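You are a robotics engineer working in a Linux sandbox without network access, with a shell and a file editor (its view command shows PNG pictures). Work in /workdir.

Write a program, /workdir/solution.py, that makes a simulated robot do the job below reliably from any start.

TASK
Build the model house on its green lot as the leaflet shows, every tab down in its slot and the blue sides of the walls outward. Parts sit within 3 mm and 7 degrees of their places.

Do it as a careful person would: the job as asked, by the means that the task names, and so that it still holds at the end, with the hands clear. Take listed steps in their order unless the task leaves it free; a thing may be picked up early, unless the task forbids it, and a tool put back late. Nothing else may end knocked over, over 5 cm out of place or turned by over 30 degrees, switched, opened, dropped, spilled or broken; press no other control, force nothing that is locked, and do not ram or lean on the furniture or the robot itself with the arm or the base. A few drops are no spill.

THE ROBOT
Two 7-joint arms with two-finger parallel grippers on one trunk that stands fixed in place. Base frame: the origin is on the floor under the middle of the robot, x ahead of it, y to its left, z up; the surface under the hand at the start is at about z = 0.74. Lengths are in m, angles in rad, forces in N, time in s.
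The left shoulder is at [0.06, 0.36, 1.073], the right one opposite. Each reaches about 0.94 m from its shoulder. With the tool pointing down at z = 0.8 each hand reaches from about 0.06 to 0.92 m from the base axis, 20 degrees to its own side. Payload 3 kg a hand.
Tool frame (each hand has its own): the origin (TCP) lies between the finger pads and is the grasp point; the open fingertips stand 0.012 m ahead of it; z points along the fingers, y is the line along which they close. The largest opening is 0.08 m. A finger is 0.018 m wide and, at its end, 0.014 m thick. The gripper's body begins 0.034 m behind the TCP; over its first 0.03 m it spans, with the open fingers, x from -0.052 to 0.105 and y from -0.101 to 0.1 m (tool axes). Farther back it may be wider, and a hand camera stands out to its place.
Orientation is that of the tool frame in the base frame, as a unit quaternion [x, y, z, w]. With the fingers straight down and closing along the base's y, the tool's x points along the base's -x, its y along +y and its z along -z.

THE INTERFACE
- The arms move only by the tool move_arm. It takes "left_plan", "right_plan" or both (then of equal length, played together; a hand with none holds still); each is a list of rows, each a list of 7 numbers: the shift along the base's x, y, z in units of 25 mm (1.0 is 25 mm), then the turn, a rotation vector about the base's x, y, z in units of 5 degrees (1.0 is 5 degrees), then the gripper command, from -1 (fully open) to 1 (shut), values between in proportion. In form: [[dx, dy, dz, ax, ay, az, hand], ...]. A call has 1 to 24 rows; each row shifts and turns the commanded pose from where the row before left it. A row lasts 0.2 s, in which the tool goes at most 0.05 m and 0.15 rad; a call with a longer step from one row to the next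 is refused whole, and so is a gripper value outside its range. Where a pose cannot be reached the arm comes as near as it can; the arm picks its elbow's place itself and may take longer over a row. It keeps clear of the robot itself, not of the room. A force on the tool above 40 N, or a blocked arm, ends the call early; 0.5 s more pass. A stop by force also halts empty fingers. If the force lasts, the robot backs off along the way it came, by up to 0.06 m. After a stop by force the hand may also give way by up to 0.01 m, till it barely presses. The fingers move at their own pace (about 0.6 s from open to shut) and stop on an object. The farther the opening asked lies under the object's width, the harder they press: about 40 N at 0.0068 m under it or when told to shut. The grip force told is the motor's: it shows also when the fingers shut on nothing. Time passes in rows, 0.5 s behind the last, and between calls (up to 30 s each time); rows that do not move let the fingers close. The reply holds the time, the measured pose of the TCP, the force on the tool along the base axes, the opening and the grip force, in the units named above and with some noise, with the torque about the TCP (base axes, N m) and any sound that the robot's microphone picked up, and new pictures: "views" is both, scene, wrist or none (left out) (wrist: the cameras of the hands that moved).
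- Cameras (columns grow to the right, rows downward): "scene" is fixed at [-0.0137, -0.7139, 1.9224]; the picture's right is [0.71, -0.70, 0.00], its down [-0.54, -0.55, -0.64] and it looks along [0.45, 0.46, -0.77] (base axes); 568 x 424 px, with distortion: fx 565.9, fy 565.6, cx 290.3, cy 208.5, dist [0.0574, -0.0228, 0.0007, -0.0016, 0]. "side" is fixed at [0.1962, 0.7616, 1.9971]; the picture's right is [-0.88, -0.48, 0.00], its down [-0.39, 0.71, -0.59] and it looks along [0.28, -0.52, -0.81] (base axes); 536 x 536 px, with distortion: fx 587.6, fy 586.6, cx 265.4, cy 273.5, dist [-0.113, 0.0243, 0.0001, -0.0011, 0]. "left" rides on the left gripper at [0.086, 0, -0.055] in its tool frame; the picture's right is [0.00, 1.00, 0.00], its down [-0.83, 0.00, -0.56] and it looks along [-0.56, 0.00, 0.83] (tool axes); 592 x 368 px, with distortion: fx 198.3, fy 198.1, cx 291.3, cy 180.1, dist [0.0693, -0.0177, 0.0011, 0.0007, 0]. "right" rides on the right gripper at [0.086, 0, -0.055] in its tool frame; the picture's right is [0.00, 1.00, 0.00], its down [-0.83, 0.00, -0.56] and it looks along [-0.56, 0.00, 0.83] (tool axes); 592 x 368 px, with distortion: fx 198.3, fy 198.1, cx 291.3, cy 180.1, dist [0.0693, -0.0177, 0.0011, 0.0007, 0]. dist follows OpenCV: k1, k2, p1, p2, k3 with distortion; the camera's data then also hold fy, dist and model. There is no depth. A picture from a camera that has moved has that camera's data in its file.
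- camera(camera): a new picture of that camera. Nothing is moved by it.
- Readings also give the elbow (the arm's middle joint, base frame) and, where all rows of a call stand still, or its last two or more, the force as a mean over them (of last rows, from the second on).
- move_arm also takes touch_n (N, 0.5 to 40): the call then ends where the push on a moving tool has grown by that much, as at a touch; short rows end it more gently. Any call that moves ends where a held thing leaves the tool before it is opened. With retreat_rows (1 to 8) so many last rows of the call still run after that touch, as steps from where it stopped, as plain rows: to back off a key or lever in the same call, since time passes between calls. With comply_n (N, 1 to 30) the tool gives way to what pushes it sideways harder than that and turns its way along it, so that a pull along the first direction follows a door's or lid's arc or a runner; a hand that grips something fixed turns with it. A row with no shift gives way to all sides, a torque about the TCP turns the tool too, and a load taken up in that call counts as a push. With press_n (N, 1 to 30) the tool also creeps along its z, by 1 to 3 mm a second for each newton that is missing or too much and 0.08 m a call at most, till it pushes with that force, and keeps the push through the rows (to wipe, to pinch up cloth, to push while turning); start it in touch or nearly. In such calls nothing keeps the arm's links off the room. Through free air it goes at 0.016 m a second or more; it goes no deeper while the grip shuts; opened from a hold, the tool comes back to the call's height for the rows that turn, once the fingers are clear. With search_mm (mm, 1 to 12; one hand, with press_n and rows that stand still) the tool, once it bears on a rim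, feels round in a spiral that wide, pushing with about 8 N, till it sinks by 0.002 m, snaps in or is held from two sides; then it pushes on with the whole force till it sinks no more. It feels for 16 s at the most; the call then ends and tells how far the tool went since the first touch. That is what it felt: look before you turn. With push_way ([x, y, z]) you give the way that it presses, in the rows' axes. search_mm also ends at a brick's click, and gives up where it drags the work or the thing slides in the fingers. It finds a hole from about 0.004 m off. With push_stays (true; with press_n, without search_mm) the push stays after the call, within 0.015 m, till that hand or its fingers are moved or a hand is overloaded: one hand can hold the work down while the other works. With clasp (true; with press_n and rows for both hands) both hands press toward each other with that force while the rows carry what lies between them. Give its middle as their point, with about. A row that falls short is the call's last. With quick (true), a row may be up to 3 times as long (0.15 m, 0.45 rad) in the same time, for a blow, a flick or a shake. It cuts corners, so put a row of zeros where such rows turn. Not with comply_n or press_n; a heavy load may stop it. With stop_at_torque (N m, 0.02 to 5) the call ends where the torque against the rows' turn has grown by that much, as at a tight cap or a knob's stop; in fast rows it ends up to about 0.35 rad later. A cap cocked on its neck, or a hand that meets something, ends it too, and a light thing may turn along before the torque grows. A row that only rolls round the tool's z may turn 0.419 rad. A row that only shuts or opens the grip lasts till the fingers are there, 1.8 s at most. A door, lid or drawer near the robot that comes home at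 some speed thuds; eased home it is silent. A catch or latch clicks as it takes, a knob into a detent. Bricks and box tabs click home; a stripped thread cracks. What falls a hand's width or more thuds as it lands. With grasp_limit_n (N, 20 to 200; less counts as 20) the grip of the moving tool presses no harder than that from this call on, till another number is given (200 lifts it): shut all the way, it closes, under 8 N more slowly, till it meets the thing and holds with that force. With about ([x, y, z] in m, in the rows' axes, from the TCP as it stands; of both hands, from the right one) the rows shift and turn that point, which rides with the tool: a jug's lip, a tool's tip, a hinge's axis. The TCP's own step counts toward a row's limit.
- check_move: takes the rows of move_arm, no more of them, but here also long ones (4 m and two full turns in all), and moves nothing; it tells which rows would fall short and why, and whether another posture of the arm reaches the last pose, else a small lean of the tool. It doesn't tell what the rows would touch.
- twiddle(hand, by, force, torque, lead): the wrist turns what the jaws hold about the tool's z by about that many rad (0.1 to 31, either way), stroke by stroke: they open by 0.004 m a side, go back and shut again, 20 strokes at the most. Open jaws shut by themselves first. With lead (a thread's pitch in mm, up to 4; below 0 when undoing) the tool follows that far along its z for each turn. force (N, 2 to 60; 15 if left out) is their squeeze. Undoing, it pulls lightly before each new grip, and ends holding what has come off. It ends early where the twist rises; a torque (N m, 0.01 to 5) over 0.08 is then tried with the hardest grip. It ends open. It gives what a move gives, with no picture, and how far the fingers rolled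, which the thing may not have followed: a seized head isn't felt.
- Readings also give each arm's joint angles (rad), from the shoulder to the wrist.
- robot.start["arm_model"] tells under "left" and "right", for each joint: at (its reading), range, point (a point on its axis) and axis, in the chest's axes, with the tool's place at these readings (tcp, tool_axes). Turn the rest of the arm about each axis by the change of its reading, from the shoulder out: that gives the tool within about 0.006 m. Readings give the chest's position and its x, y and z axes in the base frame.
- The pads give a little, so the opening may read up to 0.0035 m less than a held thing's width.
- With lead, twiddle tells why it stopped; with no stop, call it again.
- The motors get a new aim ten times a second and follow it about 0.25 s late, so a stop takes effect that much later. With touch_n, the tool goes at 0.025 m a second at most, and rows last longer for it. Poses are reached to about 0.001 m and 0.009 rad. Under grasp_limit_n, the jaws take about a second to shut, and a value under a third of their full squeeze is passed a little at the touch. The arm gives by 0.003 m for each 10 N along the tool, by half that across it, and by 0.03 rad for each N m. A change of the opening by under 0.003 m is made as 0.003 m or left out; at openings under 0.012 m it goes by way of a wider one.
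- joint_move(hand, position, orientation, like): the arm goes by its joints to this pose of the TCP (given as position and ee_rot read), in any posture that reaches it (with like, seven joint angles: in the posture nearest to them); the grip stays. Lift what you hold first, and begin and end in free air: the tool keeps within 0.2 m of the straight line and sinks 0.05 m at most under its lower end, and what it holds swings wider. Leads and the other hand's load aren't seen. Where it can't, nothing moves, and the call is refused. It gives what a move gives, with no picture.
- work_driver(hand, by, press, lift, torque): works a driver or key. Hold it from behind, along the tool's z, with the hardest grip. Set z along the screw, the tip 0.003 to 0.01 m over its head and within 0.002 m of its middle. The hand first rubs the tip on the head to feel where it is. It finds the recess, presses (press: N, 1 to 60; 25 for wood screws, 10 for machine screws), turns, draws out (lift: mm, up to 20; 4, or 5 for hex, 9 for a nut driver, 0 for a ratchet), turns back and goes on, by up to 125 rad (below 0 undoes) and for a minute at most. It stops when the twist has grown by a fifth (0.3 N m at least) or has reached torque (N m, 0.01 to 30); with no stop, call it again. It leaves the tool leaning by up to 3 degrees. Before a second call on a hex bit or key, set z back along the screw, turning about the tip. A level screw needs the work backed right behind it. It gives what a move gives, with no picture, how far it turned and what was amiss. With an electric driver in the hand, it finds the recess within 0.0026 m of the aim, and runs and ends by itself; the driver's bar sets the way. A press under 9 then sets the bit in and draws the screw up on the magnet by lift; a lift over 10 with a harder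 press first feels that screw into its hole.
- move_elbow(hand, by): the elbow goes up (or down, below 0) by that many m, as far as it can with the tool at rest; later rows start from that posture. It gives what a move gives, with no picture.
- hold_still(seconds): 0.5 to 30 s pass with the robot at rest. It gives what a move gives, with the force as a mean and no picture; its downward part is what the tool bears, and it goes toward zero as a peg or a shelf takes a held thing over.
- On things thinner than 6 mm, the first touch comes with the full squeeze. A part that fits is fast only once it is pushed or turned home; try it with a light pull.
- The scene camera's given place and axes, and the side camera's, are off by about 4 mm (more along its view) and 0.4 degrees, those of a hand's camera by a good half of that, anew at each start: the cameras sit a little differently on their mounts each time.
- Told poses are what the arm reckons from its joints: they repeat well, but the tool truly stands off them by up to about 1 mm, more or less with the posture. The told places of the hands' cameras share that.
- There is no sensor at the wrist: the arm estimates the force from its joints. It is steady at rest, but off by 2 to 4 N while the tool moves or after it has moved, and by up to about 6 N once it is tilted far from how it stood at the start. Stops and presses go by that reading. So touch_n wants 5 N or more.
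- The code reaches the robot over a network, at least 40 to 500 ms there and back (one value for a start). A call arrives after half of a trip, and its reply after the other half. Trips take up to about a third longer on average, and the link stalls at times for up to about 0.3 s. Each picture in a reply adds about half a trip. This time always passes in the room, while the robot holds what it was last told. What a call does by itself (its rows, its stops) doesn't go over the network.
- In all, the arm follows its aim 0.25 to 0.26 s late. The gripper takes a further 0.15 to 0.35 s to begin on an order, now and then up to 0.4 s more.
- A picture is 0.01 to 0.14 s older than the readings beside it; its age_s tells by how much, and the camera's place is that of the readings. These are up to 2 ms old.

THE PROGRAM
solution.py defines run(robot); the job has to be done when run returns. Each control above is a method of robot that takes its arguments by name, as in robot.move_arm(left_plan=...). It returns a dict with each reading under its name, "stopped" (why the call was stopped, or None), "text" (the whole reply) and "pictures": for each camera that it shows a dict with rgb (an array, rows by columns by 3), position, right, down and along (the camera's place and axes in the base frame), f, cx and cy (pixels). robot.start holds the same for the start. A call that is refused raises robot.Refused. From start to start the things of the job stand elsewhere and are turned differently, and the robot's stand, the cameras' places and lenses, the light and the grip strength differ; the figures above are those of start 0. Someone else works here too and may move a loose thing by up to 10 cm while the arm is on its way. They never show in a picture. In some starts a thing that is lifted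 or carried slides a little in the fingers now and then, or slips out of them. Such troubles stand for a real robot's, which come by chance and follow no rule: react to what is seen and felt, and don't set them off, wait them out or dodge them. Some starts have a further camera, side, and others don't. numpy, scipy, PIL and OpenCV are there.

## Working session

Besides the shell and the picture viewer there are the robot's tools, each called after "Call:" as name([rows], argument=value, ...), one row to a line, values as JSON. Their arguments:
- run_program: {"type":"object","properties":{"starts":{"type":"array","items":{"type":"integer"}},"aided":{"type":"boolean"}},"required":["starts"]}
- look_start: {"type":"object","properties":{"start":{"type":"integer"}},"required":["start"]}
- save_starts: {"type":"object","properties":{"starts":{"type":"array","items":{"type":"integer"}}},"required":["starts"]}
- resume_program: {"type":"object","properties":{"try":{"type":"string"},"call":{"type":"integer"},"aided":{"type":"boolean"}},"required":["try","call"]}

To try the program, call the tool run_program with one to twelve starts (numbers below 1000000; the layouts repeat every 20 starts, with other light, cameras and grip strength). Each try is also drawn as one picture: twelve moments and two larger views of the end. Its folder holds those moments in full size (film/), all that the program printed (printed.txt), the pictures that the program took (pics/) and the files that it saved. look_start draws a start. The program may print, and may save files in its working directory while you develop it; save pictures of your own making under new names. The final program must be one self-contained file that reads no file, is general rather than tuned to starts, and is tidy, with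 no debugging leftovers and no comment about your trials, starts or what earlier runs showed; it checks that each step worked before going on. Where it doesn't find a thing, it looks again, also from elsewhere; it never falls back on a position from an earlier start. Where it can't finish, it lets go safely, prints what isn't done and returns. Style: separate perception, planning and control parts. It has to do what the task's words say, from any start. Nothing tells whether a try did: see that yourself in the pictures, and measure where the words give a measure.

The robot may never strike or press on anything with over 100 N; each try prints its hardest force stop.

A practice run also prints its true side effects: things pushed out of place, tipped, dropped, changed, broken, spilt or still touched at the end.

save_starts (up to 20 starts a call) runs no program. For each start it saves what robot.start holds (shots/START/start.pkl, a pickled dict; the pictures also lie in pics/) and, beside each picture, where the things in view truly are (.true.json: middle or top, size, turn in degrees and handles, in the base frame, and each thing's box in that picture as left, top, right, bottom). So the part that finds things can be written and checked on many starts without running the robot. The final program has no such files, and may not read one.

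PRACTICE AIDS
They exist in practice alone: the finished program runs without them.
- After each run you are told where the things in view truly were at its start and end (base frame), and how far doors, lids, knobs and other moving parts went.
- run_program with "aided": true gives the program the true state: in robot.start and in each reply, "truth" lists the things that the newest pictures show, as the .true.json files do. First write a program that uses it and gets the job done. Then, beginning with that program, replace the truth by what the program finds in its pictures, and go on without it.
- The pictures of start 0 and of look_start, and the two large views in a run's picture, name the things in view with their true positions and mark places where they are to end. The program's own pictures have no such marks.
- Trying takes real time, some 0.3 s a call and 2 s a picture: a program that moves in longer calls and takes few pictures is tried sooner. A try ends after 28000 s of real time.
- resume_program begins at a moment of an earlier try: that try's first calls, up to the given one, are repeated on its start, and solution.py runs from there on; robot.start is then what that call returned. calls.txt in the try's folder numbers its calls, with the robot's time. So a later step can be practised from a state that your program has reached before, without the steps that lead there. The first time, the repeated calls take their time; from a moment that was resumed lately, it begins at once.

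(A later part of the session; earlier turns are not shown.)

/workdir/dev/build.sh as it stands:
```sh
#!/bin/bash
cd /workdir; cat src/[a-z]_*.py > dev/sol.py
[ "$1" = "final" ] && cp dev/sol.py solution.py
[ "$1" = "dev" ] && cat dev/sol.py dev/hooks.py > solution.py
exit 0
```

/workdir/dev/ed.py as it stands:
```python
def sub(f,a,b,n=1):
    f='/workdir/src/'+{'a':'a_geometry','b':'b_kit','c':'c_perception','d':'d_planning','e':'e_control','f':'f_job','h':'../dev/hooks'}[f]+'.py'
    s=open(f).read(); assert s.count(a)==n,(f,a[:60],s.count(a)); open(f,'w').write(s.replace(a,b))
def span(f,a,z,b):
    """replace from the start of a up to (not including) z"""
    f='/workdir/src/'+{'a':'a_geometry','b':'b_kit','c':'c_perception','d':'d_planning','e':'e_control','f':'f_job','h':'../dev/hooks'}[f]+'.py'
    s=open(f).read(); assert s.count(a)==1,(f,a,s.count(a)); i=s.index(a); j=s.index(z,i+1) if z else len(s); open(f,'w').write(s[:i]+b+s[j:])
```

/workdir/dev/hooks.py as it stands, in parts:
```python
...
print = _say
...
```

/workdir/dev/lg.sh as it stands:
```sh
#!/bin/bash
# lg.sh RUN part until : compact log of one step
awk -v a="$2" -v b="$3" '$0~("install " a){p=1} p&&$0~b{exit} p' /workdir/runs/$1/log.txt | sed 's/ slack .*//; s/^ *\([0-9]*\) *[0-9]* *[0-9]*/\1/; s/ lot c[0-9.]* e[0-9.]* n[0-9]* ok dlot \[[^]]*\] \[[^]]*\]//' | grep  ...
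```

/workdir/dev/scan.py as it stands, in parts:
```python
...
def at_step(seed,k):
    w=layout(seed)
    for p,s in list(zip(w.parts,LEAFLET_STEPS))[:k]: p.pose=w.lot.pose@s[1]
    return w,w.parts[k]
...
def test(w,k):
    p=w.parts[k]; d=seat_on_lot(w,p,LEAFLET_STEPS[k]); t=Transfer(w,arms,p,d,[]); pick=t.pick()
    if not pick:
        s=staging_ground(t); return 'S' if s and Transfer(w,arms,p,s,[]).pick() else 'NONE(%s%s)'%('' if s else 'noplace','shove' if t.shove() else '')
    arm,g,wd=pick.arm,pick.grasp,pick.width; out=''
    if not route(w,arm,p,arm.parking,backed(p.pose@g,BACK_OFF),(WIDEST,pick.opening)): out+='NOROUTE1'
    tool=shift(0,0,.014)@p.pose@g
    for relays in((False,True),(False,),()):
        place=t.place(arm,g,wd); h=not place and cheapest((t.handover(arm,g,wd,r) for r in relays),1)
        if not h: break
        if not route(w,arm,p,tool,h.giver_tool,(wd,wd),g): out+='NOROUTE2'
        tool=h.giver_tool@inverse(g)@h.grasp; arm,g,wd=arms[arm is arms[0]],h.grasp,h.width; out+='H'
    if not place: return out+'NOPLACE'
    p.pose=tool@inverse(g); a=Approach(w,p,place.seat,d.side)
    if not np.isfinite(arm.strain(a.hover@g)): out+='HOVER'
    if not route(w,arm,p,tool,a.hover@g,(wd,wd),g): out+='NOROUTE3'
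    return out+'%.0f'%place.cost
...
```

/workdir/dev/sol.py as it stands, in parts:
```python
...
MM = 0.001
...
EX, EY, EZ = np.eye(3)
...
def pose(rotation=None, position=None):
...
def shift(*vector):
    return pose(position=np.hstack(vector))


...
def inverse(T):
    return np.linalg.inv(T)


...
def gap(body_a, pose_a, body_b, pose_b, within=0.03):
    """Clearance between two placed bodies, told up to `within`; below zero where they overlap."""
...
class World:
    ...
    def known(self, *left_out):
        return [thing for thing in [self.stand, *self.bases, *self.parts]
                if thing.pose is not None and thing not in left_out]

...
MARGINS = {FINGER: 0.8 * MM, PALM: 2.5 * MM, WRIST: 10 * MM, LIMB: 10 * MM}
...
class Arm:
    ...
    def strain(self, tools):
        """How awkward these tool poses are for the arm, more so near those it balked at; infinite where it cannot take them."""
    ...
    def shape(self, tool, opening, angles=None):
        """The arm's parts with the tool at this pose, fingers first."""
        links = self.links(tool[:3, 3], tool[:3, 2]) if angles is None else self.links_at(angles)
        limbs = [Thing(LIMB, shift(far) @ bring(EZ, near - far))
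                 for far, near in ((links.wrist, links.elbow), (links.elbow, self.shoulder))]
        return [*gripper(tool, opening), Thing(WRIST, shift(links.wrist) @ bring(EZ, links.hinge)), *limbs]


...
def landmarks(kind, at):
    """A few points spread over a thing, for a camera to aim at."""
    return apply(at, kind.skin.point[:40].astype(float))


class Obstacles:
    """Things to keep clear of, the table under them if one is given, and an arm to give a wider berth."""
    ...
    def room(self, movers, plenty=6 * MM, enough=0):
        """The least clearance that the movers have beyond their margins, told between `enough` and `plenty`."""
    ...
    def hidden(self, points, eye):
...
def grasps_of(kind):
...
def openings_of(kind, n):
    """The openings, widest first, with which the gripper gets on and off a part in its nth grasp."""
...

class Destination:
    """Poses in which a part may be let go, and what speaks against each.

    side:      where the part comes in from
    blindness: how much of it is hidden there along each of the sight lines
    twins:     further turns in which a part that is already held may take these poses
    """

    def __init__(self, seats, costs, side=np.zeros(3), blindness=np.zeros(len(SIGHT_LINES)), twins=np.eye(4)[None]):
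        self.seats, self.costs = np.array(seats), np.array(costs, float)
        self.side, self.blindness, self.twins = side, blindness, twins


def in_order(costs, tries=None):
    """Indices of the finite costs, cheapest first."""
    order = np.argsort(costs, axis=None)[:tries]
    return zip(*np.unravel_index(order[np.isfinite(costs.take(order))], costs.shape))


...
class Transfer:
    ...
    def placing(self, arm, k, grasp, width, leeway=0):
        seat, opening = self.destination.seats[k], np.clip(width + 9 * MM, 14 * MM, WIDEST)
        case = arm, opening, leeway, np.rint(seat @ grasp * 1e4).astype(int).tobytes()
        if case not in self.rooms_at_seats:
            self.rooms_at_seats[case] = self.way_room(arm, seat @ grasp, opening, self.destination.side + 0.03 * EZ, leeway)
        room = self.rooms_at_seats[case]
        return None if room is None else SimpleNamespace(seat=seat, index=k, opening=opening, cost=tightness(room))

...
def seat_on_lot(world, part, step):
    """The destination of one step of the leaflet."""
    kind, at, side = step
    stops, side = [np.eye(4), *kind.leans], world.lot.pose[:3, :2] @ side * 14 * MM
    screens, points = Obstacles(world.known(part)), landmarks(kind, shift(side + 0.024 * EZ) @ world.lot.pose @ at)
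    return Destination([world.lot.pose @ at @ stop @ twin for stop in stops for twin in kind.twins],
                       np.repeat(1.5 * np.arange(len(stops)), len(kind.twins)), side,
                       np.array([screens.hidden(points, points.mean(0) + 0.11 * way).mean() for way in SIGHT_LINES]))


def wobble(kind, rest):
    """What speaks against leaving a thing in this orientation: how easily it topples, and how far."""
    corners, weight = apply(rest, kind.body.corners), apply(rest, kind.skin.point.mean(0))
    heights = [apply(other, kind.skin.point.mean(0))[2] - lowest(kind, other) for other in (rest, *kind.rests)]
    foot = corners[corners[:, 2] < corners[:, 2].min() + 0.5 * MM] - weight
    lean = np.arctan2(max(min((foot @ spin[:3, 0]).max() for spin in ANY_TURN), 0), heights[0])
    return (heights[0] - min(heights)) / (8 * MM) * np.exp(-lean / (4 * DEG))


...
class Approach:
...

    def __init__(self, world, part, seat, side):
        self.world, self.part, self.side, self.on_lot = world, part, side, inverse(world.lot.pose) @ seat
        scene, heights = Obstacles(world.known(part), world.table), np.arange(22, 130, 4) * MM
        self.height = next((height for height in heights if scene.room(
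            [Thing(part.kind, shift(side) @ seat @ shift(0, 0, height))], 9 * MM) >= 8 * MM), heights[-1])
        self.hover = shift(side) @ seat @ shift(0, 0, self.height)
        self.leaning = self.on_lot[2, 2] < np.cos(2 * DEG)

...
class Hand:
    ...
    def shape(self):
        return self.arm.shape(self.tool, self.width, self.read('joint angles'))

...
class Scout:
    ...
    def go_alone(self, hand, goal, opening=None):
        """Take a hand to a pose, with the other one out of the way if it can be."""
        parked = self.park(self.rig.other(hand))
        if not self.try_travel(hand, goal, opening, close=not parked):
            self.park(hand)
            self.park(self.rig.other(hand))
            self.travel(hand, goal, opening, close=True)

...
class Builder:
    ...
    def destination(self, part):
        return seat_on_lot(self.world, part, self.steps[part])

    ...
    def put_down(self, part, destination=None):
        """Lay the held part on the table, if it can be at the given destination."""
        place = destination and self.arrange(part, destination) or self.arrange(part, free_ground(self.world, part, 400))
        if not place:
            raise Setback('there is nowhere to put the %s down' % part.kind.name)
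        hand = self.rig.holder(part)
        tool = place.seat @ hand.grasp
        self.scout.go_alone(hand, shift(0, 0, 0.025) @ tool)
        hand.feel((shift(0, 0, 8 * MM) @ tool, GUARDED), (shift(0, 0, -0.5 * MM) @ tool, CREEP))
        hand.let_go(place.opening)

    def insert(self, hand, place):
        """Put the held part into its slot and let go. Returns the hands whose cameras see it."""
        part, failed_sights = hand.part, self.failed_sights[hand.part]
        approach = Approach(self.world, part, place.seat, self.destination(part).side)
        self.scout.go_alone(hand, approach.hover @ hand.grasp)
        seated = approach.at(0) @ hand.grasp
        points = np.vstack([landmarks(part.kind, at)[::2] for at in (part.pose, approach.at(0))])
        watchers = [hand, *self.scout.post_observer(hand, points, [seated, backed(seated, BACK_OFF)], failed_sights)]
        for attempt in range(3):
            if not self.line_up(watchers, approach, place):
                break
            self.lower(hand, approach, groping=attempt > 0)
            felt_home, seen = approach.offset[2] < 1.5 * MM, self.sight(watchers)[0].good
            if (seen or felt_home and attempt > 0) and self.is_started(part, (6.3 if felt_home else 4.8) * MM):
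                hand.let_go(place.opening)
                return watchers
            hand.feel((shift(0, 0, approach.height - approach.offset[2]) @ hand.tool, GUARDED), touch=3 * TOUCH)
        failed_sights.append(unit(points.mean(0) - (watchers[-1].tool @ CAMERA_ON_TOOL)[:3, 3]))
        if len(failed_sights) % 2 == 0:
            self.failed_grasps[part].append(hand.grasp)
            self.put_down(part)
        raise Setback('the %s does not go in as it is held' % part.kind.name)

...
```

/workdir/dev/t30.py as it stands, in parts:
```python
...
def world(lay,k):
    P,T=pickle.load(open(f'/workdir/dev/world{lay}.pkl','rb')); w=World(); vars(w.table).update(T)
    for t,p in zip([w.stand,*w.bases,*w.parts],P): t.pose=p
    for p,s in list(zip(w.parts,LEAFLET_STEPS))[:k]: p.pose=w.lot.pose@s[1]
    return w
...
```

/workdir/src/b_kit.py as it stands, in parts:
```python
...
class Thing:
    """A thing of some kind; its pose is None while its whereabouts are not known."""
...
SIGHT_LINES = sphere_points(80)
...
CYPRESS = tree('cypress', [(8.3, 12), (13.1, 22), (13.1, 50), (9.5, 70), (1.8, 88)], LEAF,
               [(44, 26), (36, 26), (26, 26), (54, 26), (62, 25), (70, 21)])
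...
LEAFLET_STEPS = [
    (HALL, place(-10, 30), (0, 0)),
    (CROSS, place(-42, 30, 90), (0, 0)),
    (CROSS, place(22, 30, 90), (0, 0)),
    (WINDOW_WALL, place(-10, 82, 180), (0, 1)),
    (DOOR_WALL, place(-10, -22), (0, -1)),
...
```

```bash
cd /workdir/dev; cat > e3.py <<'E'
from ed import *
span('d','class Destination:','def in_order(','''class Destination:
    """Poses in which a part may be let go, and what speaks against each.

    side, height: where the part comes in from
    blindness:    how much of it is hidden there along each of the sight lines
    twins:        further turns in which a part that is already held may take these poses
    """

    def __init__(self, seats, costs, side=np.zeros(3), height=25 * MM, blindness=np.zeros(len(SIGHT_LINES)),
                 twins=np.eye(4)[None]):
        self.seats, self.costs = np.array(seats), np.array(costs, float)
        self.side, self.height, self.blindness, self.twins = side, height, blindness, twins
        self.lead_in = side + (height + 6 * MM) * EZ


''')
sub('d','self.destination.side + 0.03 * EZ, leeway)','self.destination.lead_in, leeway)')
span('d','    stops, side = [np.eye(4), *kind.leans]','def wobble(','''    seat, stops, side = world.lot.pose @ at, [np.eye(4), *kind.leans], world.lot.pose[:3, :2] @ side * 14 * MM
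    scene, heights = Obstacles(world.known(part)), np.arange(22, 130, 4) * MM
    height = next((height for height in heights
                   if scene.room([Thing(kind, shift(side + height * EZ) @ seat)], 9 * MM) >= 8 * MM), heights[-1])
    points = landmarks(kind, shift(side + 0.024 * EZ) @ seat)
    return Destination([seat @ stop @ twin for stop in stops for twin in kind.twins],
                       np.repeat(1.5 * np.arange(len(stops)), len(kind.twins)), side, height,
                       np.array([scene.hidden(points, points.mean(0) + 0.11 * way).mean() for way in SIGHT_LINES]))


''')
span('d','    def __init__(self, world, part, seat, side):','        self.leaning =','''    def __init__(self, world, part, seat, destination):
        self.world, self.part, self.on_lot = world, part, inverse(world.lot.pose) @ seat
        self.side, self.height = destination.side, destination.height
        self.hover = shift(self.side) @ seat @ shift(0, 0, self.height)
''')
sub('f','place.seat, self.destination(part).side)','place.seat, self.destination(part))')
sub('f','''        self.scout.go_alone(hand, shift(0, 0, 0.025) @ tool)''','''        self.scout.go_alone(hand, shift(0, 0, 25 * MM) @ tool)''')
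E
python e3.py; ./build.sh; sed -i 's/place.seat,d.side)/place.seat,d)/' scan.py; (timeout 570 python scan.py 20 50 > /tmp/s1.txt 2>&1 & timeout 570 python scan.py 50 80 > /tmp/s2.txt 2>&1; wait); cat /tmp/s1.txt /tmp/s2.txt | sed -E 's/ [a-z]{3}:[0-3]\b//g'
```

```text
20 [0.66 0.04] 171 cyp:H1 cyp:H1 15s
21 [ 0.72 -0.01] 164 gab:H2 cyp:H1 cyp:H2 sig:NONE(noplaceshove) 17s
22 [ 0.62 -0.09] -84 cyp:H0 cyp:H0 sig:H0 15s
23 [ 0.66 -0.04] -4 cyp:H0 12s
24 [ 0.71 -0.03] -81 cyp:H0 cyp:H0 13s
25 [ 0.6  -0.06] -5 cyp:H1 12s
26 [0.62 0.01] 174 cyp:H0 sig:S 14s
27 [ 0.62 -0.08] 162 gab:HOVER1 cyp:HH1 15s
28 [0.64 0.1 ] 18 cyp:4 cyp:H1 10s
29 [0.66 0.01] -9 cyp:H0 10s
30 [0.69 0.01] -165 roo:NONE(shove) cyp:H2 cyp:H2 sig:HH0 16s
31 [ 0.65 -0.01] -108 9s
32 [ 0.67 -0.02] -7 cyp:H1 sig:HH0 13s
33 [0.61 0.12] 172 cyp:H0 sig:HH0 14s
34 [0.64 0.05] 5 cyp:4 cyp:4 9s
35 [0.66 0.11] -72 cyp:H0 cyp:H0 14s
36 [0.66 0.02] -165 cyp:H1 cyp:H1 sig:S 13s
37 [0.61 0.09] 8 cyp:4 cyp:H0 11s
38 [0.63 0.06] -175 cyp:H1 cyp:H0 13s
39 [0.7  0.08] -180 cyp:H1 cyp:H1 sig:S 12s
40 [0.72 0.  ] 174 gab:S cyp:H1 cyp:HH2 sig:NONE(noplace) 24s
41 [ 0.69 -0.04] -4 cyp:H0 cyp:H1 fen:5 12s
42 [ 0.7 -0. ] 169 gab:H2 cyp:NONE(shove) cyp:HH2 sig:NONE(noplace) 24s
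43 [0.66 0.02] -15 cyp:H2 cyp:4 10s
44 [0.61 0.06] -178 cyp:H0 cyp:H0 14s
45 [0.7  0.08] -176 cyp:H1 cyp:H1 11s
46 [ 0.61 -0.02] -7 roo:NONE(shove) cyp:H1 cyp:4 sig:H0 13s
47 [0.69 0.  ] 164 gab:H1 cyp:HHOVER2 sig:NONE(noplaceshove) 13s
48 [ 0.63 -0.08] 163 cyp:HH0 cyp:H2 sig:H1 21s
49 [0.61 0.1 ] -175 roo:NONE(shove) cyp:H0 cyp:H0 17s
50 [0.63 0.13] 176 cyp:H0 cyp:H0 sig:S 18s
51 [0.66 0.11] -168 roo:NONE(shove) cyp:H1 cyp:H0 16s
52 [0.67 0.05] 12 cyp:H1 cyp:H0 14s
53 [0.7  0.01] 106 cyp:H1 11s
54 [ 0.72 -0.06] 97 cyp:HH3 fen:NONE(noplaceshove) 24s
55 [0.69 0.06] -162 roo:H8 cyp:H1 cyp:H1 12s
56 [0.6  0.13] -171 cyp:H0 cyp:H0 sig:S 14s
57 [0.63 0.02] 0 cyp:4 9s
58 [0.6  0.05] 164 roo:NONE(shove) cyp:H1 14s
59 [ 0.62 -0.11] 19 cyp:H1 cyp:H1 fen:S 17s
60 [0.65 0.07] -162 cyp:H1 cyp:H1 11s
61 [0.69 0.05] 4 cyp:H0 11s
62 [ 0.68 -0.09] 167 gab:H2 cyp:HH2 cyp:H1 sig:NONE(noplaceshove) 20s
63 [ 0.72 -0.06] -180 gab:H2 cyp:HH1 cyp:H2 sig:NONE(noplaceshove) 20s
64 [0.67 0.02] -165 cyp:H1 cyp:H1 sig:S 13s
65 [ 0.6  -0.03] -19 cyp:H0 cyp:4 sig:H0 11s
66 [0.63 0.  ] -9 cyp:H0 11s
67 [0.62 0.01] 172 cyp:H1 cyp:H1 sig:H0 11s
68 [0.62 0.04] 2 cyp:H1 cyp:4 10s
69 [0.7  0.02] 177 gab:HH2 cyp:H1 cyp:H2 14s
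70 [ 0.68 -0.04] 109 cyp:NONE(shove) cyp:HH0 20s
71 [0.6  0.08] 175 cyp:H0 11s
72 [0.64 0.03] 162 cyp:H2 sig:S 13s
73 [0.6 0.1] -103 cyp:H0 cyp:H1 12s
74 [0.66 0.04] -6 cyp:H0 10s
75 [0.62 0.05] -83 cyp:H0 cyp:H1 12s
76 [0.64 0.02] 19 cyp:H1 cyp:H0 13s
77 [ 0.67 -0.05] 173 gab:HOVER1 cyp:H1 cyp:HH2 sig:S 20s
78 [0.71 0.01] -167 cyp:NONE(noplaceshove) cyp:NONE(noplaceshove) 32s
79 [0.61 0.11] 71 cyp:H2 10s
```

```bash
cd /workdir/dev; cat > t55.py <<'E'
from scan import *
def worst(sc,arm,T,o):
    c=[(gap(x.kind.body,x.pose,t.kind.body,t.pose,.02)-MARGINS[x.kind],x.kind.name,t.kind.name) for x in arm.shape(T,o) for t in sc.things if np.linalg.norm(x.middle-t.middle)<x.kind.body.radius+t.kind.body.radius+.02]; return min(c)
for a in sys.argv[1:]:
    seed,k=map(int,a.split(':')); w,p=at_step(seed,k); d=seat_on_lot(w,p,LEAFLET_STEPS[k]); sc=Obstacles(w.known(p),w.table); G=grasps_of(p.kind); R=[]
    for arm in arms:
      for s,seat in enumerate(d.seats[:1] if p.kind.is_round else d.seats):
        T=seat@G.poses; ok=np.isfinite(arm.strain(T))&(T[:,2,2]<-.4)&((T[:,2,3]-seat[2,3])>(.06 if p.kind is CYPRESS else .02))
        for n in np.flatnonzero(ok):
            c=worst(sc,arm,T[n],max(G.widths[n]+.009,.014))
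            if c[0]>-.008: R.append((round(c[0]*1e3,1),c[1],c[2],arm.name,s,(G.poses[n][:3,3]*1e3).round().tolist(),T[n][:3,2].round(2).tolist(),round(G.widths[n]*1e3),bool(openings_of(p.kind,n)),round(float(arm.strain(shift(d.lead_in)@T[n])),1)))
    print(a,d.seats[0][:3,3].round(3),w.stand.pose[:2,3],d.lead_in)
    for r in sorted(R,reverse=True)[:5]: print('  ',*r)
E
python t55.py 21:13 40:13 42:13 47:13 62:13 63:13 78:11 78:12
```

```text
21:13 [0.85 0.03 0.76] [1.13 0.11] [0.   0.   0.03]
   -3.3 hand roof left 0 [15.0, 0.0, 49.0] [0.25, -0.07, -0.97] 5 True 0.9
   -3.3 hand roof left 0 [15.0, 0.0, 49.0] [0.25, -0.07, -0.97] 5 True 0.7
   -3.5 hand roof left 0 [16.0, 0.0, 49.0] [0.37, -0.1, -0.92] 5 True 0.5
   -3.5 hand roof left 0 [16.0, 0.0, 49.0] [0.37, -0.1, -0.92] 5 True 0.3
   -3.7 hand roof left 0 [15.0, 0.0, 46.0] [0.37, -0.1, -0.92] 5 True 0.5
40:13 [0.84 0.06 0.76] [1.1  0.01] [0.   0.   0.03]
   -3.3 hand roof left 0 [15.0, 0.0, 49.0] [0.26, -0.03, -0.97] 5 True 0.3
   -3.3 hand roof left 0 [15.0, 0.0, 49.0] [0.26, -0.03, -0.97] 5 True 0.2
   -3.5 hand roof left 0 [16.0, 0.0, 49.0] [0.38, -0.04, -0.92] 5 True 0.4
   -3.5 hand roof left 0 [16.0, 0.0, 49.0] [0.38, -0.04, -0.92] 5 True 0.3
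   -3.5 hand roof left 0 [13.0, 0.0, 50.0] [0.13, -0.01, -0.99] 5 True 0.8
42:13 [0.83 0.05 0.76] [ 1.02 -0.06] [0.   0.   0.03]
   -3.3 hand roof left 0 [15.0, 0.0, 49.0] [0.25, -0.05, -0.97] 5 True 0.3
   -3.3 hand roof left 0 [15.0, 0.0, 49.0] [0.25, -0.05, -0.97] 5 True 0.2
   -3.5 hand roof left 0 [16.0, 0.0, 49.0] [0.38, -0.07, -0.92] 5 True 0.4
   -3.5 hand roof left 0 [16.0, 0.0, 49.0] [0.38, -0.07, -0.92] 5 True 0.3
   -3.5 hand roof left 0 [13.0, 0.0, 50.0] [0.13, -0.02, -0.99] 5 True 0.7
47:13 [0.82 0.04 0.76] [ 1.05 -0.02] [0.   0.   0.03]
   -3.3 hand roof left 0 [15.0, 0.0, 49.0] [0.25, -0.07, -0.97] 5 True 0.4
   -3.3 hand roof left 0 [15.0, 0.0, 49.0] [0.25, -0.07, -0.97] 5 True 0.2
   -3.5 hand roof left 0 [16.0, 0.0, 49.0] [0.37, -0.1, -0.92] 5 True 0.4
   -3.5 hand roof left 0 [16.0, 0.0, 49.0] [0.37, -0.1, -0.92] 5 True 0.3
   -3.5 hand roof left 0 [13.0, 0.0, 50.0] [0.13, -0.04, -0.99] 5 True 0.7
62:13 [ 0.8  -0.04  0.76] [ 1.02 -0.06] [0.   0.   0.03]
   -3.3 hand roof right 0 [15.0, 0.0, 49.0] [0.25, -0.06, -0.97] 5 True 0.2
   -3.3 hand roof right 0 [15.0, 0.0, 49.0] [0.25, -0.06, -0.97] 5 True 0.2
   -3.3 hand roof left 0 [15.0, 0.0, 49.0] [0.25, -0.06, -0.97] 5 True 0.6
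   -3.3 hand roof left 0 [15.0, 0.0, 49.0] [0.25, -0.06, -0.97] 5 True 0.5
   -3.5 hand roof right 0 [16.0, 0.0, 49.0] [0.37, -0.09, -0.92] 5 True 0.3
63:13 [0.84 0.01 0.76] [1.1  0.01] [0.   0.   0.03]
   -3.3 hand roof left 0 [15.0, 0.0, 49.0] [0.26, 0.0, -0.97] 5 True 0.8
   -3.3 hand roof left 0 [15.0, 0.0, 49.0] [0.26, 0.0, -0.97] 5 True 0.8
   -3.5 hand roof right 0 [16.0, 0.0, 49.0] [0.38, 0.0, -0.92] 5 True 0.6
   -3.5 hand roof right 0 [16.0, 0.0, 49.0] [0.38, 0.0, -0.92] 5 True 0.5
   -3.5 hand roof left 0 [16.0, 0.0, 49.0] [0.38, 0.0, -0.92] 5 True 0.4
78:11 [ 0.85 -0.02  0.76] [1.11 0.12] [0.01 0.   0.03]
   4.9 finger roof right 0 [4.0, -1.0, 80.0] [0.38, -0.01, -0.92] 21 True inf
   4.5 hand roof right 0 [1.0, -0.0, 74.0] [0.38, -0.01, -0.92] 21 True inf
   4.5 finger roof right 0 [3.0, -1.0, 77.0] [0.38, -0.01, -0.92] 21 True inf
   2.1 finger roof right 0 [3.0, -1.0, 69.0] [0.38, -0.01, -0.92] 25 True inf
   2.0 finger roof right 0 [4.0, -1.0, 72.0] [0.38, -0.01, -0.92] 25 True inf
78:12 [0.84 0.02 0.76] [1.11 0.12] [0.01 0.   0.03]
   1.3 finger roof left 0 [2.0, -0.0, 74.0] [0.37, 0.09, -0.92] 21 True inf
   1.3 finger roof left 0 [0.0, 0.0, 70.0] [0.37, 0.09, -0.92] 21 False inf
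   1.1 hand roof left 0 [4.0, -0.0, 80.0] [0.37, 0.09, -0.92] 21 True inf
   1.1 hand roof left 0 [3.0, -0.0, 77.0] [0.37, 0.09, -0.92] 21 True inf
   -0.4 hand roof right 0 [4.0, 1.0, 80.0] [0.34, 0.18, -0.92] 21 True inf
```

```bash
cd /workdir/runs; cat 01[24]_start*/log.txt | grep " press " | awk '{print $5,$6}' | sort | uniq -c; cat 01[24]_start*/log.txt | grep "SAY setback" | cut -d: -f2 | sort | uniq -c | sort -rn; cd ../dev; ./lg.sh 014_start16 cherry "install cypress" | head -20;  ./lg.sh 014_start4 cherry "install cypress" | head -20
```

```text
      1 cypress 
      4 fence 
     26  there was no room to take the roof
     16  there was no room to take the cypress
     12  there was no room to take the sign
     12  the left hand has no clear way
      7  the right hand did not get where it was sent
      4  the window wall or the lot has shifted
      4  the fence is not seen to be seated
      3  there was no room to take the fence
      3  the sign has to be taken anew
      3  the cherry tree is not seen where it was
      2  the roof slipped out of the fingers
      2  the left hand did not get where it was sent
      2  the cherry tree or the lot has shifted
      1  the window wall does not go in as it is held
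      1  the porch has to be taken anew
      1  the gable slipped out of the fingers
      1  the gable or the lot has shifted
      1  the fingers met something on their way to the cypress
      1  the fence is not seen where it was
      1  the fence does not go in as it is held
      1  the cypress slipped out of the fingers
      1  the cypress or the lot has shifted
      1  the cypress is not seen to be seated
      1  the cypress has shifted in the fingers
      1  the cross wall or the lot has shifted
      1  the cherry tree slipped out of the fingers
      1  the cherry tree is not seen to be seated
      1  the cherry tree does not go in as it is held
350 install cherry tree
356   search cherry tree v2 c2.7 e0.90 n3810 ok at [ 574. -550.  774.] z[ -0.   0. 100.] ERR[ 1.2 -0.5  0.3]
356  pick right tilt0 g[ 0.  0. 38.] o58
356  pick_up cherry tree
358   SOUND heard: thud
359   confirm False c-2.9 e0.16 n3844 BAD [0. 0. 0.] [0. 0. 0.] ERR[48.2 42.5 17.3]
359 SAY setback: the cherry tree is not seen where it was
359 install cherry tree
365   absent ['rack']
365   search rack v2 c1.0 e0.80 n255 ok at [575. 346. 748.] z[ -0.   0. 100.] 
365   search cherry tree v2 c2.6 e0.84 n4859 ok at [ 526. -593.  757.] z[-70. -62.  36.] ERR[ 0.4 -0.2  0.1]
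367   search cherry tree v3 c2.7 e0.84 n6516 ok at [ 526. -593.  757.] z[-70. -61.  36.] ERR[ 0.4 -0.2  0.1]
367  pick right tilt25 g[ 4.   4.  43.7] o58
367  pick_up cherry tree
370   confirm True c2.7 e0.86 n3162 ok [-0.2 -0.   0.1] [-0.  0. -0.] ERR[ 0.1 -0.2  0.2]
373   take w40.7 F[-0.9  0.3  0.5]
374  place right tilt45 k18 c1.7
374  insert right
380   post_observer d(tool) [-170.  166.   28.]
382   fit_in_hand c2.8 e0.91 n6473 ok in tool [ 0.1  0.1 -0.4] [-0.1 -0.2 -0.2] ERR[-0.1  0.7  0.6]
331 install cherry tree
337   search cherry tree v2 c2.6 e0.83 n3809 ok at [ 397. -487.  775.] z[ -0.  -0. 100.] ERR[-0.2  0.2  1. ]
337  pick right tilt15 g[ 0.  0. 38.] o58
337  pick_up cherry tree
340   confirm False c2.9 e0.56 n3394 BAD [0. 0. 0.] [0. 0. 0.] ERR[-0.2  0.2  1. ]
340 SAY setback: the cherry tree is not seen where it was
340 install cherry tree
346   search cherry tree v2 c2.6 e0.86 n3724 ok at [ 397. -486.  775.] z[  0.   0. 100.] ERR[-0.1  0.5  1. ]
346  pick right tilt15 g[ 0.  0. 38.] o58
346  pick_up cherry tree
349   confirm True c2.8 e0.76 n3442 ok [0.1 0.1 0. ] [-0.  0. -0.] ERR[-0.   0.6  1.1]
352   take w41.1 F[1.7 1.6 0.6]
353  place right tilt15 k2 c0.5
353  insert right
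357   post_observer d(tool) [158. 231. 186.]
359   fit_in_hand c2.0 e0.92 n7479 ok in tool [-0.3  0.  -0.8] [-0.1  0.1 -0. ] ERR[ 0.1 -0.4  1.4]
359   fit_with_lot part c2.0 e0.92 n7434 ok seat [-0.1  0.6 22.5] [-0.1 -0.4  0. ]
364   fit_in_hand c1.8 e0.91 n7449 ok in tool [0.5 0.1 0.1] [-0.1 -0.  -0. ] ERR[-0.2  0.4  1.8]
364   fit_with_lot part c1.8 e0.93 n7440 ok seat [-0.4 -0.4  0. ] [ 0.  -0.1  0. ]
368  fit_with_lot part c2.5 e0.85 n4095 ok seat [-0.3 -0.1  0.5] [ 0.3 -0.1 -0. ]
```

```bash
cd /workdir; sed -n 330,791p src/c_perception.py
```

```text
    def moved(self, T):
        return self.frame @ self.motion @ inverse(self.frame) @ T


def leverage(frame, edges):
    """How each matched edge moves in the picture with a small motion in this frame."""
    return np.c_[edges.push @ frame[:3, :3], np.cross(edges.point - frame[:3, 3], edges.push) @ frame[:3, :3]]


def adjust(fits, views, reaches=(4, 3, 2, 2), slacks=None, mounts=None):
    """Fit things to the edges in the views, whose backdrops must leave them out.

    fits, slacks and mounts give a Freedom for each thing, view and eye that may move.
    """
    slacks, mounts = slacks or {}, mounts or {}
    freedoms = [*fits.values(), *slacks.values(), *mounts.values()]
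    columns = {id(freedom): slice(6 * k, 6 * k + 6) for k, freedom in enumerate(freedoms)}
    stiffness = np.concatenate([freedom.spread for freedom in freedoms]) ** -2.0
    starts = {thing: thing.pose for thing in fits}
    starts.update({view: view.slack for view in slacks})
    starts.update({eye: eye.mount for eye in mounts})
    for reach in reaches:
        rows, misses, weights = [np.zeros((0, len(stiffness)))], [[]], [[]]
        for view in views:
            canvas = view.backdrop.copy().draw(fits, view.camera)
            for thing, freedom in fits.items():
                edges = match_edges(view, thing, canvas, reach)
                if edges is None:
                    continue
                row = np.zeros((len(edges.miss), len(stiffness)))
                row[:, columns[id(freedom)]] = leverage(freedom.frame @ freedom.motion, edges)
                for wobble in (slacks.get(view), mounts.get(view.eye)):
                    if wobble:
                        row[:, columns[id(wobble)]] = -leverage(view.camera, edges)
                rows.append(row)
                misses.append(edges.miss)
                weights.append(0.05 * edges.sure * edges.weight / edges.blur ** 4)
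        rows, misses, weights = np.vstack(rows), np.concatenate(misses), np.concatenate(weights)
        steps, change = np.concatenate([freedom.step for freedom in freedoms]), np.zeros(len(stiffness))
        for tolerance in (0.6 * reach, 0.4 * reach, 0.25 * reach):
            weighted = rows.T * (weights / (1 + ((misses - rows @ change) / tolerance) ** 2))
            change = np.linalg.solve(weighted @ rows + np.diag(stiffness), weighted @ misses - stiffness * steps)
        for freedom in freedoms:
            freedom.step = freedom.step + change[columns[id(freedom)]]
        for thing, freedom in fits.items():
            thing.pose = freedom.moved(starts[thing])
        for view, freedom in slacks.items():
            view.slack = starts[view] @ freedom.motion
        for eye, freedom in mounts.items():
            eye.mount = starts[eye] @ freedom.motion


def judge(thing, views):
    """How well the thing at its pose explains the views, whose backdrops must leave it out."""
    (score,), (covered,) = colour_scores(thing.kind, thing.pose[None], views, None)
    length = found = 0
    for view in views:
        edges = match_edges(view, thing, view.backdrop.copy().draw([thing], view.camera), 2)
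        if edges is not None:
            length += (edges.weight / edges.blur).sum()
            found += (edges.weight / edges.blur) @ (edges.sure * np.exp(-0.5 * (edges.miss / edges.blur) ** 2))
    colour, edges = score / max(covered, 1), found / max(length, 1)
    return SimpleNamespace(score=max(score + 0.5 * covered, 0) * edges ** 2, covered=covered, colour=colour,
                           edges=edges, plausible=edges > 0.35 and colour > 1.2,
                           good=edges > 0.57 and colour > (0.1 if edges > 0.72 else 0.5) and covered > 100)


class Relief:
    """The height of the known things over the table, seen from straight above."""
    CELL, ABOVE = 3 * MM, 60.0

    def __init__(self, things, table):
        self.table, self.corner = table, np.array([0.1, 1.0])
        camera = shift(self.corner, table.height + self.ABOVE) @ turn(EX, np.pi)
        canvas = Canvas((self.ABOVE / self.CELL, np.zeros(2)), np.zeros((670, 400), np.uint8),
                        np.full((670, 400), 1 / self.ABOVE))
        self.heights = camera[2, 3] - 1 / canvas.draw(things, camera).nearness

    def at(self, points):
        cells = ((points[..., :2] - self.corner) * (1, -1) / self.CELL + 0.5).astype(int)
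        return self.heights[np.clip(cells[..., 1], 0, 669), np.clip(cells[..., 0], 0, 399)]

    def rest(self, kind, poses):
        """The poses lowered or raised until they touch."""
        points = kind.body.wire[::len(kind.body.wire) // 100 + 1] @ poses[:, :3, :3].transpose(0, 2, 1)
        points += poses[:, None, :3, 3]
        poses = poses.copy()
        poses[:, 2, 3] += (self.at(points) - points[..., 2]).max(1)
        return poses


def lowest(kind, poses):
    return (poses[..., 2, :3] @ kind.body.corners.T).min(-1) + poses[..., 2, 3]


def unexplained_spots(kind, views, table, count, near=None):
    """The places (x, y) that show most of this kind's colours where no known thing accounts for them."""
    cell = 6 * MM
    low, high = table.low, table.high
    if near is not None:
        low, high = np.maximum(low, near[0][:2] - near[1]), np.minimum(high, near[0][:2] + near[1])
    if (high - low < 2 * cell).any():
        return []
    grid = table.grid(low, high, cell)
    paints = np.flatnonzero(np.bincount(kind.skin.paint) > 0.15 * len(kind.skin.paint))
    strength = np.zeros(grid.shape[:2], np.float32)
    for height in (6, 20, 35, 55, 75, 100):
        total, seen = 0, 1
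        for view in views:
            local = apply(inverse(view.camera).astype(np.float32), grid + np.float32(height * MM) * EZ)
            gains, in_sight = zip(*[view.evidence(local, paint) for paint in paints])
            total, seen = total + np.max(gains, 0), seen + in_sight[0]
        strength = np.maximum(strength, total / seen - 0.5)
    strength = cv2.GaussianBlur(strength.astype(np.float32), (0, 0), 0.35 * kind.body.radius / cell)
    spots = []
    while len(spots) < count and strength.max() > 0.02:
        spots.append(grid[np.unravel_index(strength.argmax(), strength.shape)][:2].astype(float))
        strength[np.linalg.norm(grid[..., :2] - spots[-1], axis=2) < 0.9 * kind.body.radius] = 0
    return spots


def scatter(poses, middle, shifts, turns, rng):
    """The poses with random shifts and random turns about the given middle, of these spreads."""
    turned = poses.copy()
    turned[:, :3, :3] = Rotation.from_rotvec(rng.normal(size=(len(poses), 3)) * turns).as_matrix() @ poses[:, :3, :3]
    turned[:, :3, 3] += (poses[:, :3, :3] - turned[:, :3, :3]) @ middle + rng.normal(size=(len(poses), 3)) * shifts
    return turned


def distinct(kind, poses, scores, count, apart):
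    """The best poses that do not just repeat one another."""
    probes = np.c_[kind.body.middle + np.vstack([np.eye(3), -np.eye(3)]) * 0.7 * kind.body.radius, np.ones(6)].T
    if kind.is_round:
        probes = probes[:, [2, 5]]
    order = np.argsort(-scores)[:50 * count]
    marks = (poses[order] @ probes)[:, :3]
    alive, chosen = np.ones(len(order), bool), []
    while alive.any() and len(chosen) < count:
        chosen.append(order[alive.argmax()])
        for twin in kind.twins[:2]:
            alive &= np.linalg.norm(marks - (poses[chosen[-1]] @ twin @ probes)[:3], axis=1).max(1) > apart
    return poses[chosen]


def climb(kind, poses, views, table, level, rng):
    """Improve guesses by colour alone, trying ever smaller random changes on ever fewer of them."""
    radius, middle = kind.body.radius, kind.body.middle
    poses = distinct(kind, poses, colour_scores(kind, poses, views, 100)[0], 24, 0.5 * radius)
    for size, count, samples in ((0.2, 24, 100), (0.15, 16, 150), (0.1, 12, 200), (0.08, 8, 300), (0.05, 6, 400),
                                 (0.035, 5, 500), (0.025, 4, 600), (0.015, 4, 800)):
        poses, brood = poses[:count], 600 // count // (1 + samples // 400)
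        tilting = (np.arange(brood * len(poses)) % 2)[:, None] * (not level)
        spread = np.where(np.arange(brood * len(poses)) % brood, size, 0)[:, None] * np.where(EZ, tilting, 1)
        turns = 1.3 * spread[:, :1] * np.where(EZ, 1, tilting)
        tries = scatter(np.repeat(poses, brood, 0), middle, spread * radius, turns, rng)
        if not level:
            tries[:, 2, 3] += np.maximum(0, np.minimum(table.height, np.repeat(lowest(kind, poses), brood))
                                         - lowest(kind, tries))
        scores = colour_scores(kind, tries, views, samples)[0].reshape(len(poses), brood)
        best = scores.argmax(1) + brood * np.arange(len(poses))
        poses = distinct(kind, tries[best], scores.max(1), count, 0.15 * radius)
    return poses


def level_freedom(thing, reach=5):
    return Freedom(shift(thing.middle), (reach, reach, 0.15), (0.04, 0.04, reach))


def loose_freedom(thing):
    return Freedom(shift(thing.middle), 4, 8)


def held_freedom(kind, tool):
    return Freedom(tool, (2, 0.5, 2), (2, 3, 2) if kind.is_round else (0.5, 3, 0.5))


def slot_freedom(at):
    return Freedom(at, (0.7, 0.7, 2), (1, 1.5, 1))


def view_freedom():
    return Freedom(np.eye(4), 1.2, 0.25)


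def nearest_rest(kind, rest, at):
    """The orientation nearest to that of a pose in which the thing lies on the same side as in `rest`."""
    downs = kind.twins[:, :3, :3] @ -rest[2, :3]
    return bring(at[:3, :3] @ downs[(downs @ -at[2, :3]).argmax()], -EZ) @ pose(at[:3, :3])


def rested_pose(thing, table):
    """The nearest pose in which the thing could rest on the bare table."""
    kind = thing.kind
    rested = min((nearest_rest(kind, rest, thing.pose) for rest in kind.rests), key=lambda at: angle_between(at, thing.pose))
    rested[:3, 3] = thing.middle - apply(rested, kind.body.middle)
    rested[2, 3] += table.height - lowest(kind, rested)
    return rested


def polish(kind, guess, views, table, level=False):
    """Fit a guess to the edges; returns the thing so posed and how well it fits."""
    thing = Thing(kind, guess)
    adjust({thing: level_freedom(thing) if level else loose_freedom(thing)}, views)
    fit = judge(thing, views)
    rested = Thing(kind, rested_pose(thing, table))
    if not level and angle_between(rested.pose, thing.pose) < 14 * DEG and abs(rested.middle - thing.middle)[2] < 6 * MM:
        adjust({rested: level_freedom(rested)}, views, (3, 2, 2))
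        rested_fit = judge(rested, views)
        rested_fit.score += 0.08 * abs(rested_fit.score)
        if rested_fit.score > fit.score:
            return rested, rested_fit
    return thing, fit


def best_of(candidates):
    return max(candidates, key=lambda pair: pair[1].score)


def favoured(candidate, factor):
    candidate[1].score *= factor
    return candidate


def turn_over(thing, fit, views, table, level=False):
    """Of a fitted thing and the same turned end for end, the one that fits best."""
    candidates, middle = [(thing, fit)], thing.kind.body.middle
    for axis in np.eye(3)[2 if level else 0:]:
        if len(thing.kind.twins) == 1 or axis[0]:
            flipped = thing.pose @ shift(middle) @ turn(axis, np.pi) @ shift(-middle)
            candidates.append(polish(thing.kind, flipped, views, table, level))
    return best_of(candidates)


def is_convincing(thing, fit, table, rivalled):
    """Whether a fit needs no further search: it is clear, and has beaten a rival unless the thing rests as things do."""
    return fit.good and fit.edges > 0.65 and (rivalled or angle_between(rested_pose(thing, table), thing.pose) < 2 * DEG)


def search(kind, views, known, table, near=None, level=False, hint=None):
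    """The best pose of a thing of this kind in the views, on the whole table or `near` (point, radius).

    Returns the thing and its fit, or None. A `level` thing stands upright on the table; a `hint`
    is the pose in which it was last seen.
    """
    rng, found = np.random.default_rng(len(views)), []
    for view in views:
        view.expect(known)
    berths = np.array([host.pose @ at @ flip for host in known for name, at in host.kind.berths
                       if name == kind.name for flip in HALF_TURN])
    if hint is not None:
        found.append(polish(kind, hint, views, table, level))
        kept = [at for at in berths if distance_between(at, hint) < 4 * MM
                and angle_between(nearest_twin(kind, at, hint), hint) < 8 * DEG]
        found.append(favoured(polish(kind, kept[0], views, table, True), 1.3) if kept
                     else turn_over(*found[0], views, table, level))
    if len(berths):
        found += [favoured(polish(kind, guess, views, table, True), 1.1)
                  for guess in distinct(kind, berths, colour_scores(kind, berths, views, None)[0], 2, 5 * MM)]
    radius, middle, relief = kind.body.radius, kind.body.middle, Relief([] if level else known, table)
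    turns = np.array([spin @ rest for rest in kind.rests[:1 if level else None] for spin in ANY_TURN])
    for tried, spot in enumerate(unexplained_spots(kind, views, table, 4 if near else 9, near)):
        if found and is_convincing(*best_of(found), table, tried):
            break
        poses = np.repeat(turns, 900 // len(turns), 0)
        if not level:
            poses = np.vstack([poses, scatter(poses[::2], middle, 0, 0.6, rng)])
        poses[:, :3, 3] = np.r_[spot, 0] - poses[:, :3, :3] @ middle
        poses = relief.rest(kind, scatter(poses, middle, 0.2 * radius * (1 - EZ), 0.1 * EZ, rng))
        best = best_of(polish(kind, guess, views, table, level) for guess in climb(kind, poses, views, table, level, rng))
        found.append(turn_over(*best, views, table, level))
    return best_of(found) if found else None


def find_stand(views, table):
    """The leaflet's stand: it faces the robot from the far side of the table."""
    for view in views:
        view.expect([])
    poses = np.array([flat_pose(x, y, table.height, yaw * DEG) for x in np.arange(0.9, 1.25, 0.025)
                      for y in np.arange(-0.4, 0.41, 0.05) for yaw in range(-30, 31, 10)])
    guesses = climb(SHEET_FOOT, poses, views, table, True, np.random.default_rng(0))
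    return best_of(polish(STAND, guess, views, table, True) for guess in guesses)[0].pose


class World:
    """What is believed to stand where."""

    def __init__(self):
        self.table = Table()
        self.stand, self.lot, self.rack, self.strip = [Thing(kind) for kind in (STAND, LOT, RACK, STRIP)]
        self.parts = [Thing(kind) for kind, _, _ in LEAFLET_STEPS]

    @property
    def bases(self):
        return [self.lot, self.rack, self.strip]

    def known(self, *left_out):
        return [thing for thing in [self.stand, *self.bases, *self.parts]
                if thing.pose is not None and thing not in left_out]

    def riders(self, base, within=4 * MM):
        """The parts that stand in the slots of a base."""
        if base.pose is None:
            return []
        return [part for part in self.parts if part.pose is not None and any(
            name == part.kind.name and distance_between(base.pose @ at, part.pose) < within
            for name, at in base.kind.berths)]

    def move(self, thing, to):
        for rider in self.riders(thing):
            rider.pose = to @ inverse(thing.pose) @ rider.pose
        thing.pose = to

    def forget(self, thing):
        """Give up the place of a part; a base keeps its own till it is found, for the sake of its riders."""
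        if thing not in self.bases:
            thing.pose = None

    def find(self, thing, views, near=None, margin=0):
        """Search the views for the thing; take over the best pose if it fits well, and `margin` times better than before.

        Returns whether it does, and where the best pose lies (None if nothing looks like the thing).
        """
        known = self.known(thing, *self.riders(thing))
        found = search(thing.kind, views, known, self.table, near, thing in self.bases, thing.pose)
        if found is None:
            return False, None
        best, fit = self.fit_loaded(thing, found[0].pose, views, known) if thing in self.bases else found
        unmistakable = thing is self.lot and thing.pose is None and fit.plausible and fit.colour > 2
        sure = unmistakable or fit.good and (not margin or fit.score > margin * judge(thing, views).score)
        if sure:
            self.move(thing, best.pose)
        return sure, best.middle

    def fit_loaded(self, base, at, views, known):
        """Fit a base with the parts that stand in it: they hide much of it, and tell which end is which."""
        if base.pose is not None:
            cargo = [(rider.kind, inverse(base.pose) @ rider.pose) for rider in self.riders(base)]
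            at = min(at @ HALF_TURN, key=lambda T: angle_between(T, base.pose))
        else:
            cargo = list(zip(RACK_ORDER, RACK_SLOTS)) if base is self.rack else []
            at = max(at @ base.kind.twins, key=lambda T: sum(
                colour_scores(kind, (T @ slot)[None], views, None)[0][0] for kind, slot in cargo))
        for view in views:
            view.expect(known + [Thing(kind, at @ slot) for kind, slot in cargo])
        return polish(base.kind, at, views, self.table, True)

    def fill_rack(self):
        """Until each is looked at, the walls are taken to stand in the rack as the kit is packed."""
        waiting = list(self.parts)
        for kind, slot in zip(RACK_ORDER, RACK_SLOTS):
            waiting.pop([part.kind for part in waiting].index(kind)).pose = self.rack.pose @ slot

    def absent(self, views, *left_out):
        """The known things whose colours are missing where the views should show them."""
        for view in views:
            view.expect(self.known())
        absent = []
        for thing in self.known(self.stand, *left_out):
            skin, expected, met = thing.kind.skin, 0, 0
            for view in views:
                relative = inverse(view.camera) @ thing.pose
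                local = apply(relative, skin.point)
                index = view.index(view.pixels(local))
                area = np.maximum(-dot(local, skin.normal @ relative[:3, :3].T), 0) / np.maximum(local[:, 2], 0.02) ** 3
                area *= view.inland.take(index) & (np.abs(view.backdrop.nearness.take(index) * local[:, 2] - 1) < 0.015)
                area *= (local[:, 2] > 0.04) * view.focal ** 2 * skin.area / len(local)
                expected += area.sum()
                met += area @ (COLOUR_ODDS[skin.paint, view.code.take(index)] > 0)
            if expected > 80 and met < 0.55 * expected:
                absent.append(thing)
        return absent

    def review(self, views, *left_out):
        """Find again whatever loose thing is no longer where it was."""
        left_out = [*left_out, *self.riders(self.lot)]
        for thing in self.absent(views, *left_out):
            if thing in self.bases or thing in self.absent(views, *left_out):
                self.find(thing, views, (thing.middle, 0.15), margin=2)

    def calibrate(self, views):
        """Fit the lot and the cameras' true places on their mounts together."""
        for view in views:
            view.expect(self.known(self.lot))
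        adjust({self.lot: Freedom(self.lot.pose, (5, 5, 2), (0.1, 0.1, 3))}, views, (5, 4, 3, 2, 2),
               {view: Freedom(np.eye(4), 0.3, 0.08) for view in views},
               {view.eye: Freedom(np.eye(4), (2, 2, 4), 0.35) for view in views})
        rise = self.lot.pose[2, 3] - LOT_HEIGHT - self.table.height
        self.table.height += rise
        for thing in self.known(self.lot):
            thing.pose = shift(0, 0, rise) @ thing.pose

    def confirm(self, part, view):
        """Whether a close view shows everything as it is believed to be; it trims the part's pose."""
        view.expect(self.known(part))
        trimmed = Thing(part.kind, part.pose)
        adjust({trimmed: Freedom(shift(part.middle), (1.2, 1.2, 0.5), (0.7, 0.7, 1.5))}, [view], (5, 4, 3, 2))
        if not judge(trimmed, [view]).good:
            return False
        part.pose = trimmed.pose
        return True

    def best_fit(self, kind, guesses, freedom, views, doubt):
        """Fit each guess within its freedom; one that ends far from the first must do better by the share `doubt`.

        The first view sets the frame, the others may be a little off it. Returns the pose and its fit.
        """
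        def fitted(guess):
            trial = Thing(kind, guess)
            adjust({trial: freedom(guess)}, views, (5, 4, 3, 2), {view: view_freedom() for view in views[1:]})
            fit = judge(trial, views)
            for view in views:
                view.slack = np.eye(4)
            return favoured((trial.pose, fit), 1 - doubt * min(misfit(trial, guesses[0]).worst / (6 * MM), 1))

        return best_of(map(fitted, guesses))

    def fit_in_hand(self, part, tool, views):
        """Fit a held part, which can only have slid and turned between the pads or, if round, rolled. Returns the fit."""
        kind, rng, downhill = part.kind, np.random.default_rng(0), unit(tool[2, 1] * tool[:3, 1] - EZ)
        for view in views:
            view.expect(self.known(part), aloft=True)
        slid = np.array([tool @ shift(x * MM, 0, z * MM) @ turn(EY, angle * DEG) @ inverse(tool) @ part.pose
                         for x, z, angle in rng.normal(size=(900, 3)) * rng.choice([[2, 2, 2], [5, 5, 6], [8, 8, 25]], 900)])
        rolled = [shift(tool[:3, 3]) @ turn((part.pose @ spin)[:3, 0], angle * DEG) @ shift(-tool[:3, 3]) @ part.pose
                  for angle in (8, 20) for spin in ANY_TURN[::4] if kind.is_round]
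        guesses = [*(shift(sag * MM * downhill) @ part.pose for sag in (0, 3, 6, 9)), *rolled,
                   *distinct(kind, slid, colour_scores(kind, slid, views, 500)[0], 3, 3 * MM)]
        at, fit = self.best_fit(kind, guesses, lambda _: held_freedom(kind, tool), views, 0.3)
        if misfit(part, at).worst > 6 * MM:
            at, fit = self.best_fit(kind, [at], lambda _: held_freedom(kind, tool), views, 0)
        if fit.good or fit.plausible and misfit(part, at).worst < 4 * MM:
            part.pose = at
        return fit

    def fit_in_slot(self, part, seat, views):
        """Fit a part that should stand in its slot, where it can only sit high or rock. Returns the fit."""
        for view in views:
            view.expect(self.known(part))
        guesses = [seat @ shift(0, 0, rise * MM) @ turn(EY, rock * DEG)
                   for rise, rock in ((0, 0), (3, 0), (6, 0), (3, 3), (3, -3))]
        part.pose = self.best_fit(part.kind, guesses, slot_freedom, views, 0.15)[0]
        return self.fit_with_lot(part, slot_freedom(part.pose), views)[0]

    def fit_with_lot(self, part, freedom, views):
        """Fit a part and the lot together, in the frame of the first view. Returns how well each fits."""
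        lot = Thing(LOT, self.lot.pose)
        for view in views:
            view.expect(self.known(self.lot, part))
            view.slack = np.eye(4)
        adjust({part: freedom, lot: Freedom(lot.pose, (2, 2, 0.8), (0.15, 0.15, 1))}, views, (5, 4, 3, 2, 2),
               {view: view_freedom() for view in views[1:]})
        for view in views:
            view.expect(self.known(self.lot))
        lot_fit = judge(lot, views)
        if lot_fit.good or lot_fit.plausible:
            riders = [rider for rider in self.riders(self.lot) if rider is not part]
            for thing in [*riders, self.lot]:
                thing.pose = lot.pose @ inverse(self.lot.pose) @ thing.pose
        for view in views:
            view.expect(self.known(part))
        return judge(part, views), lot_fit
```

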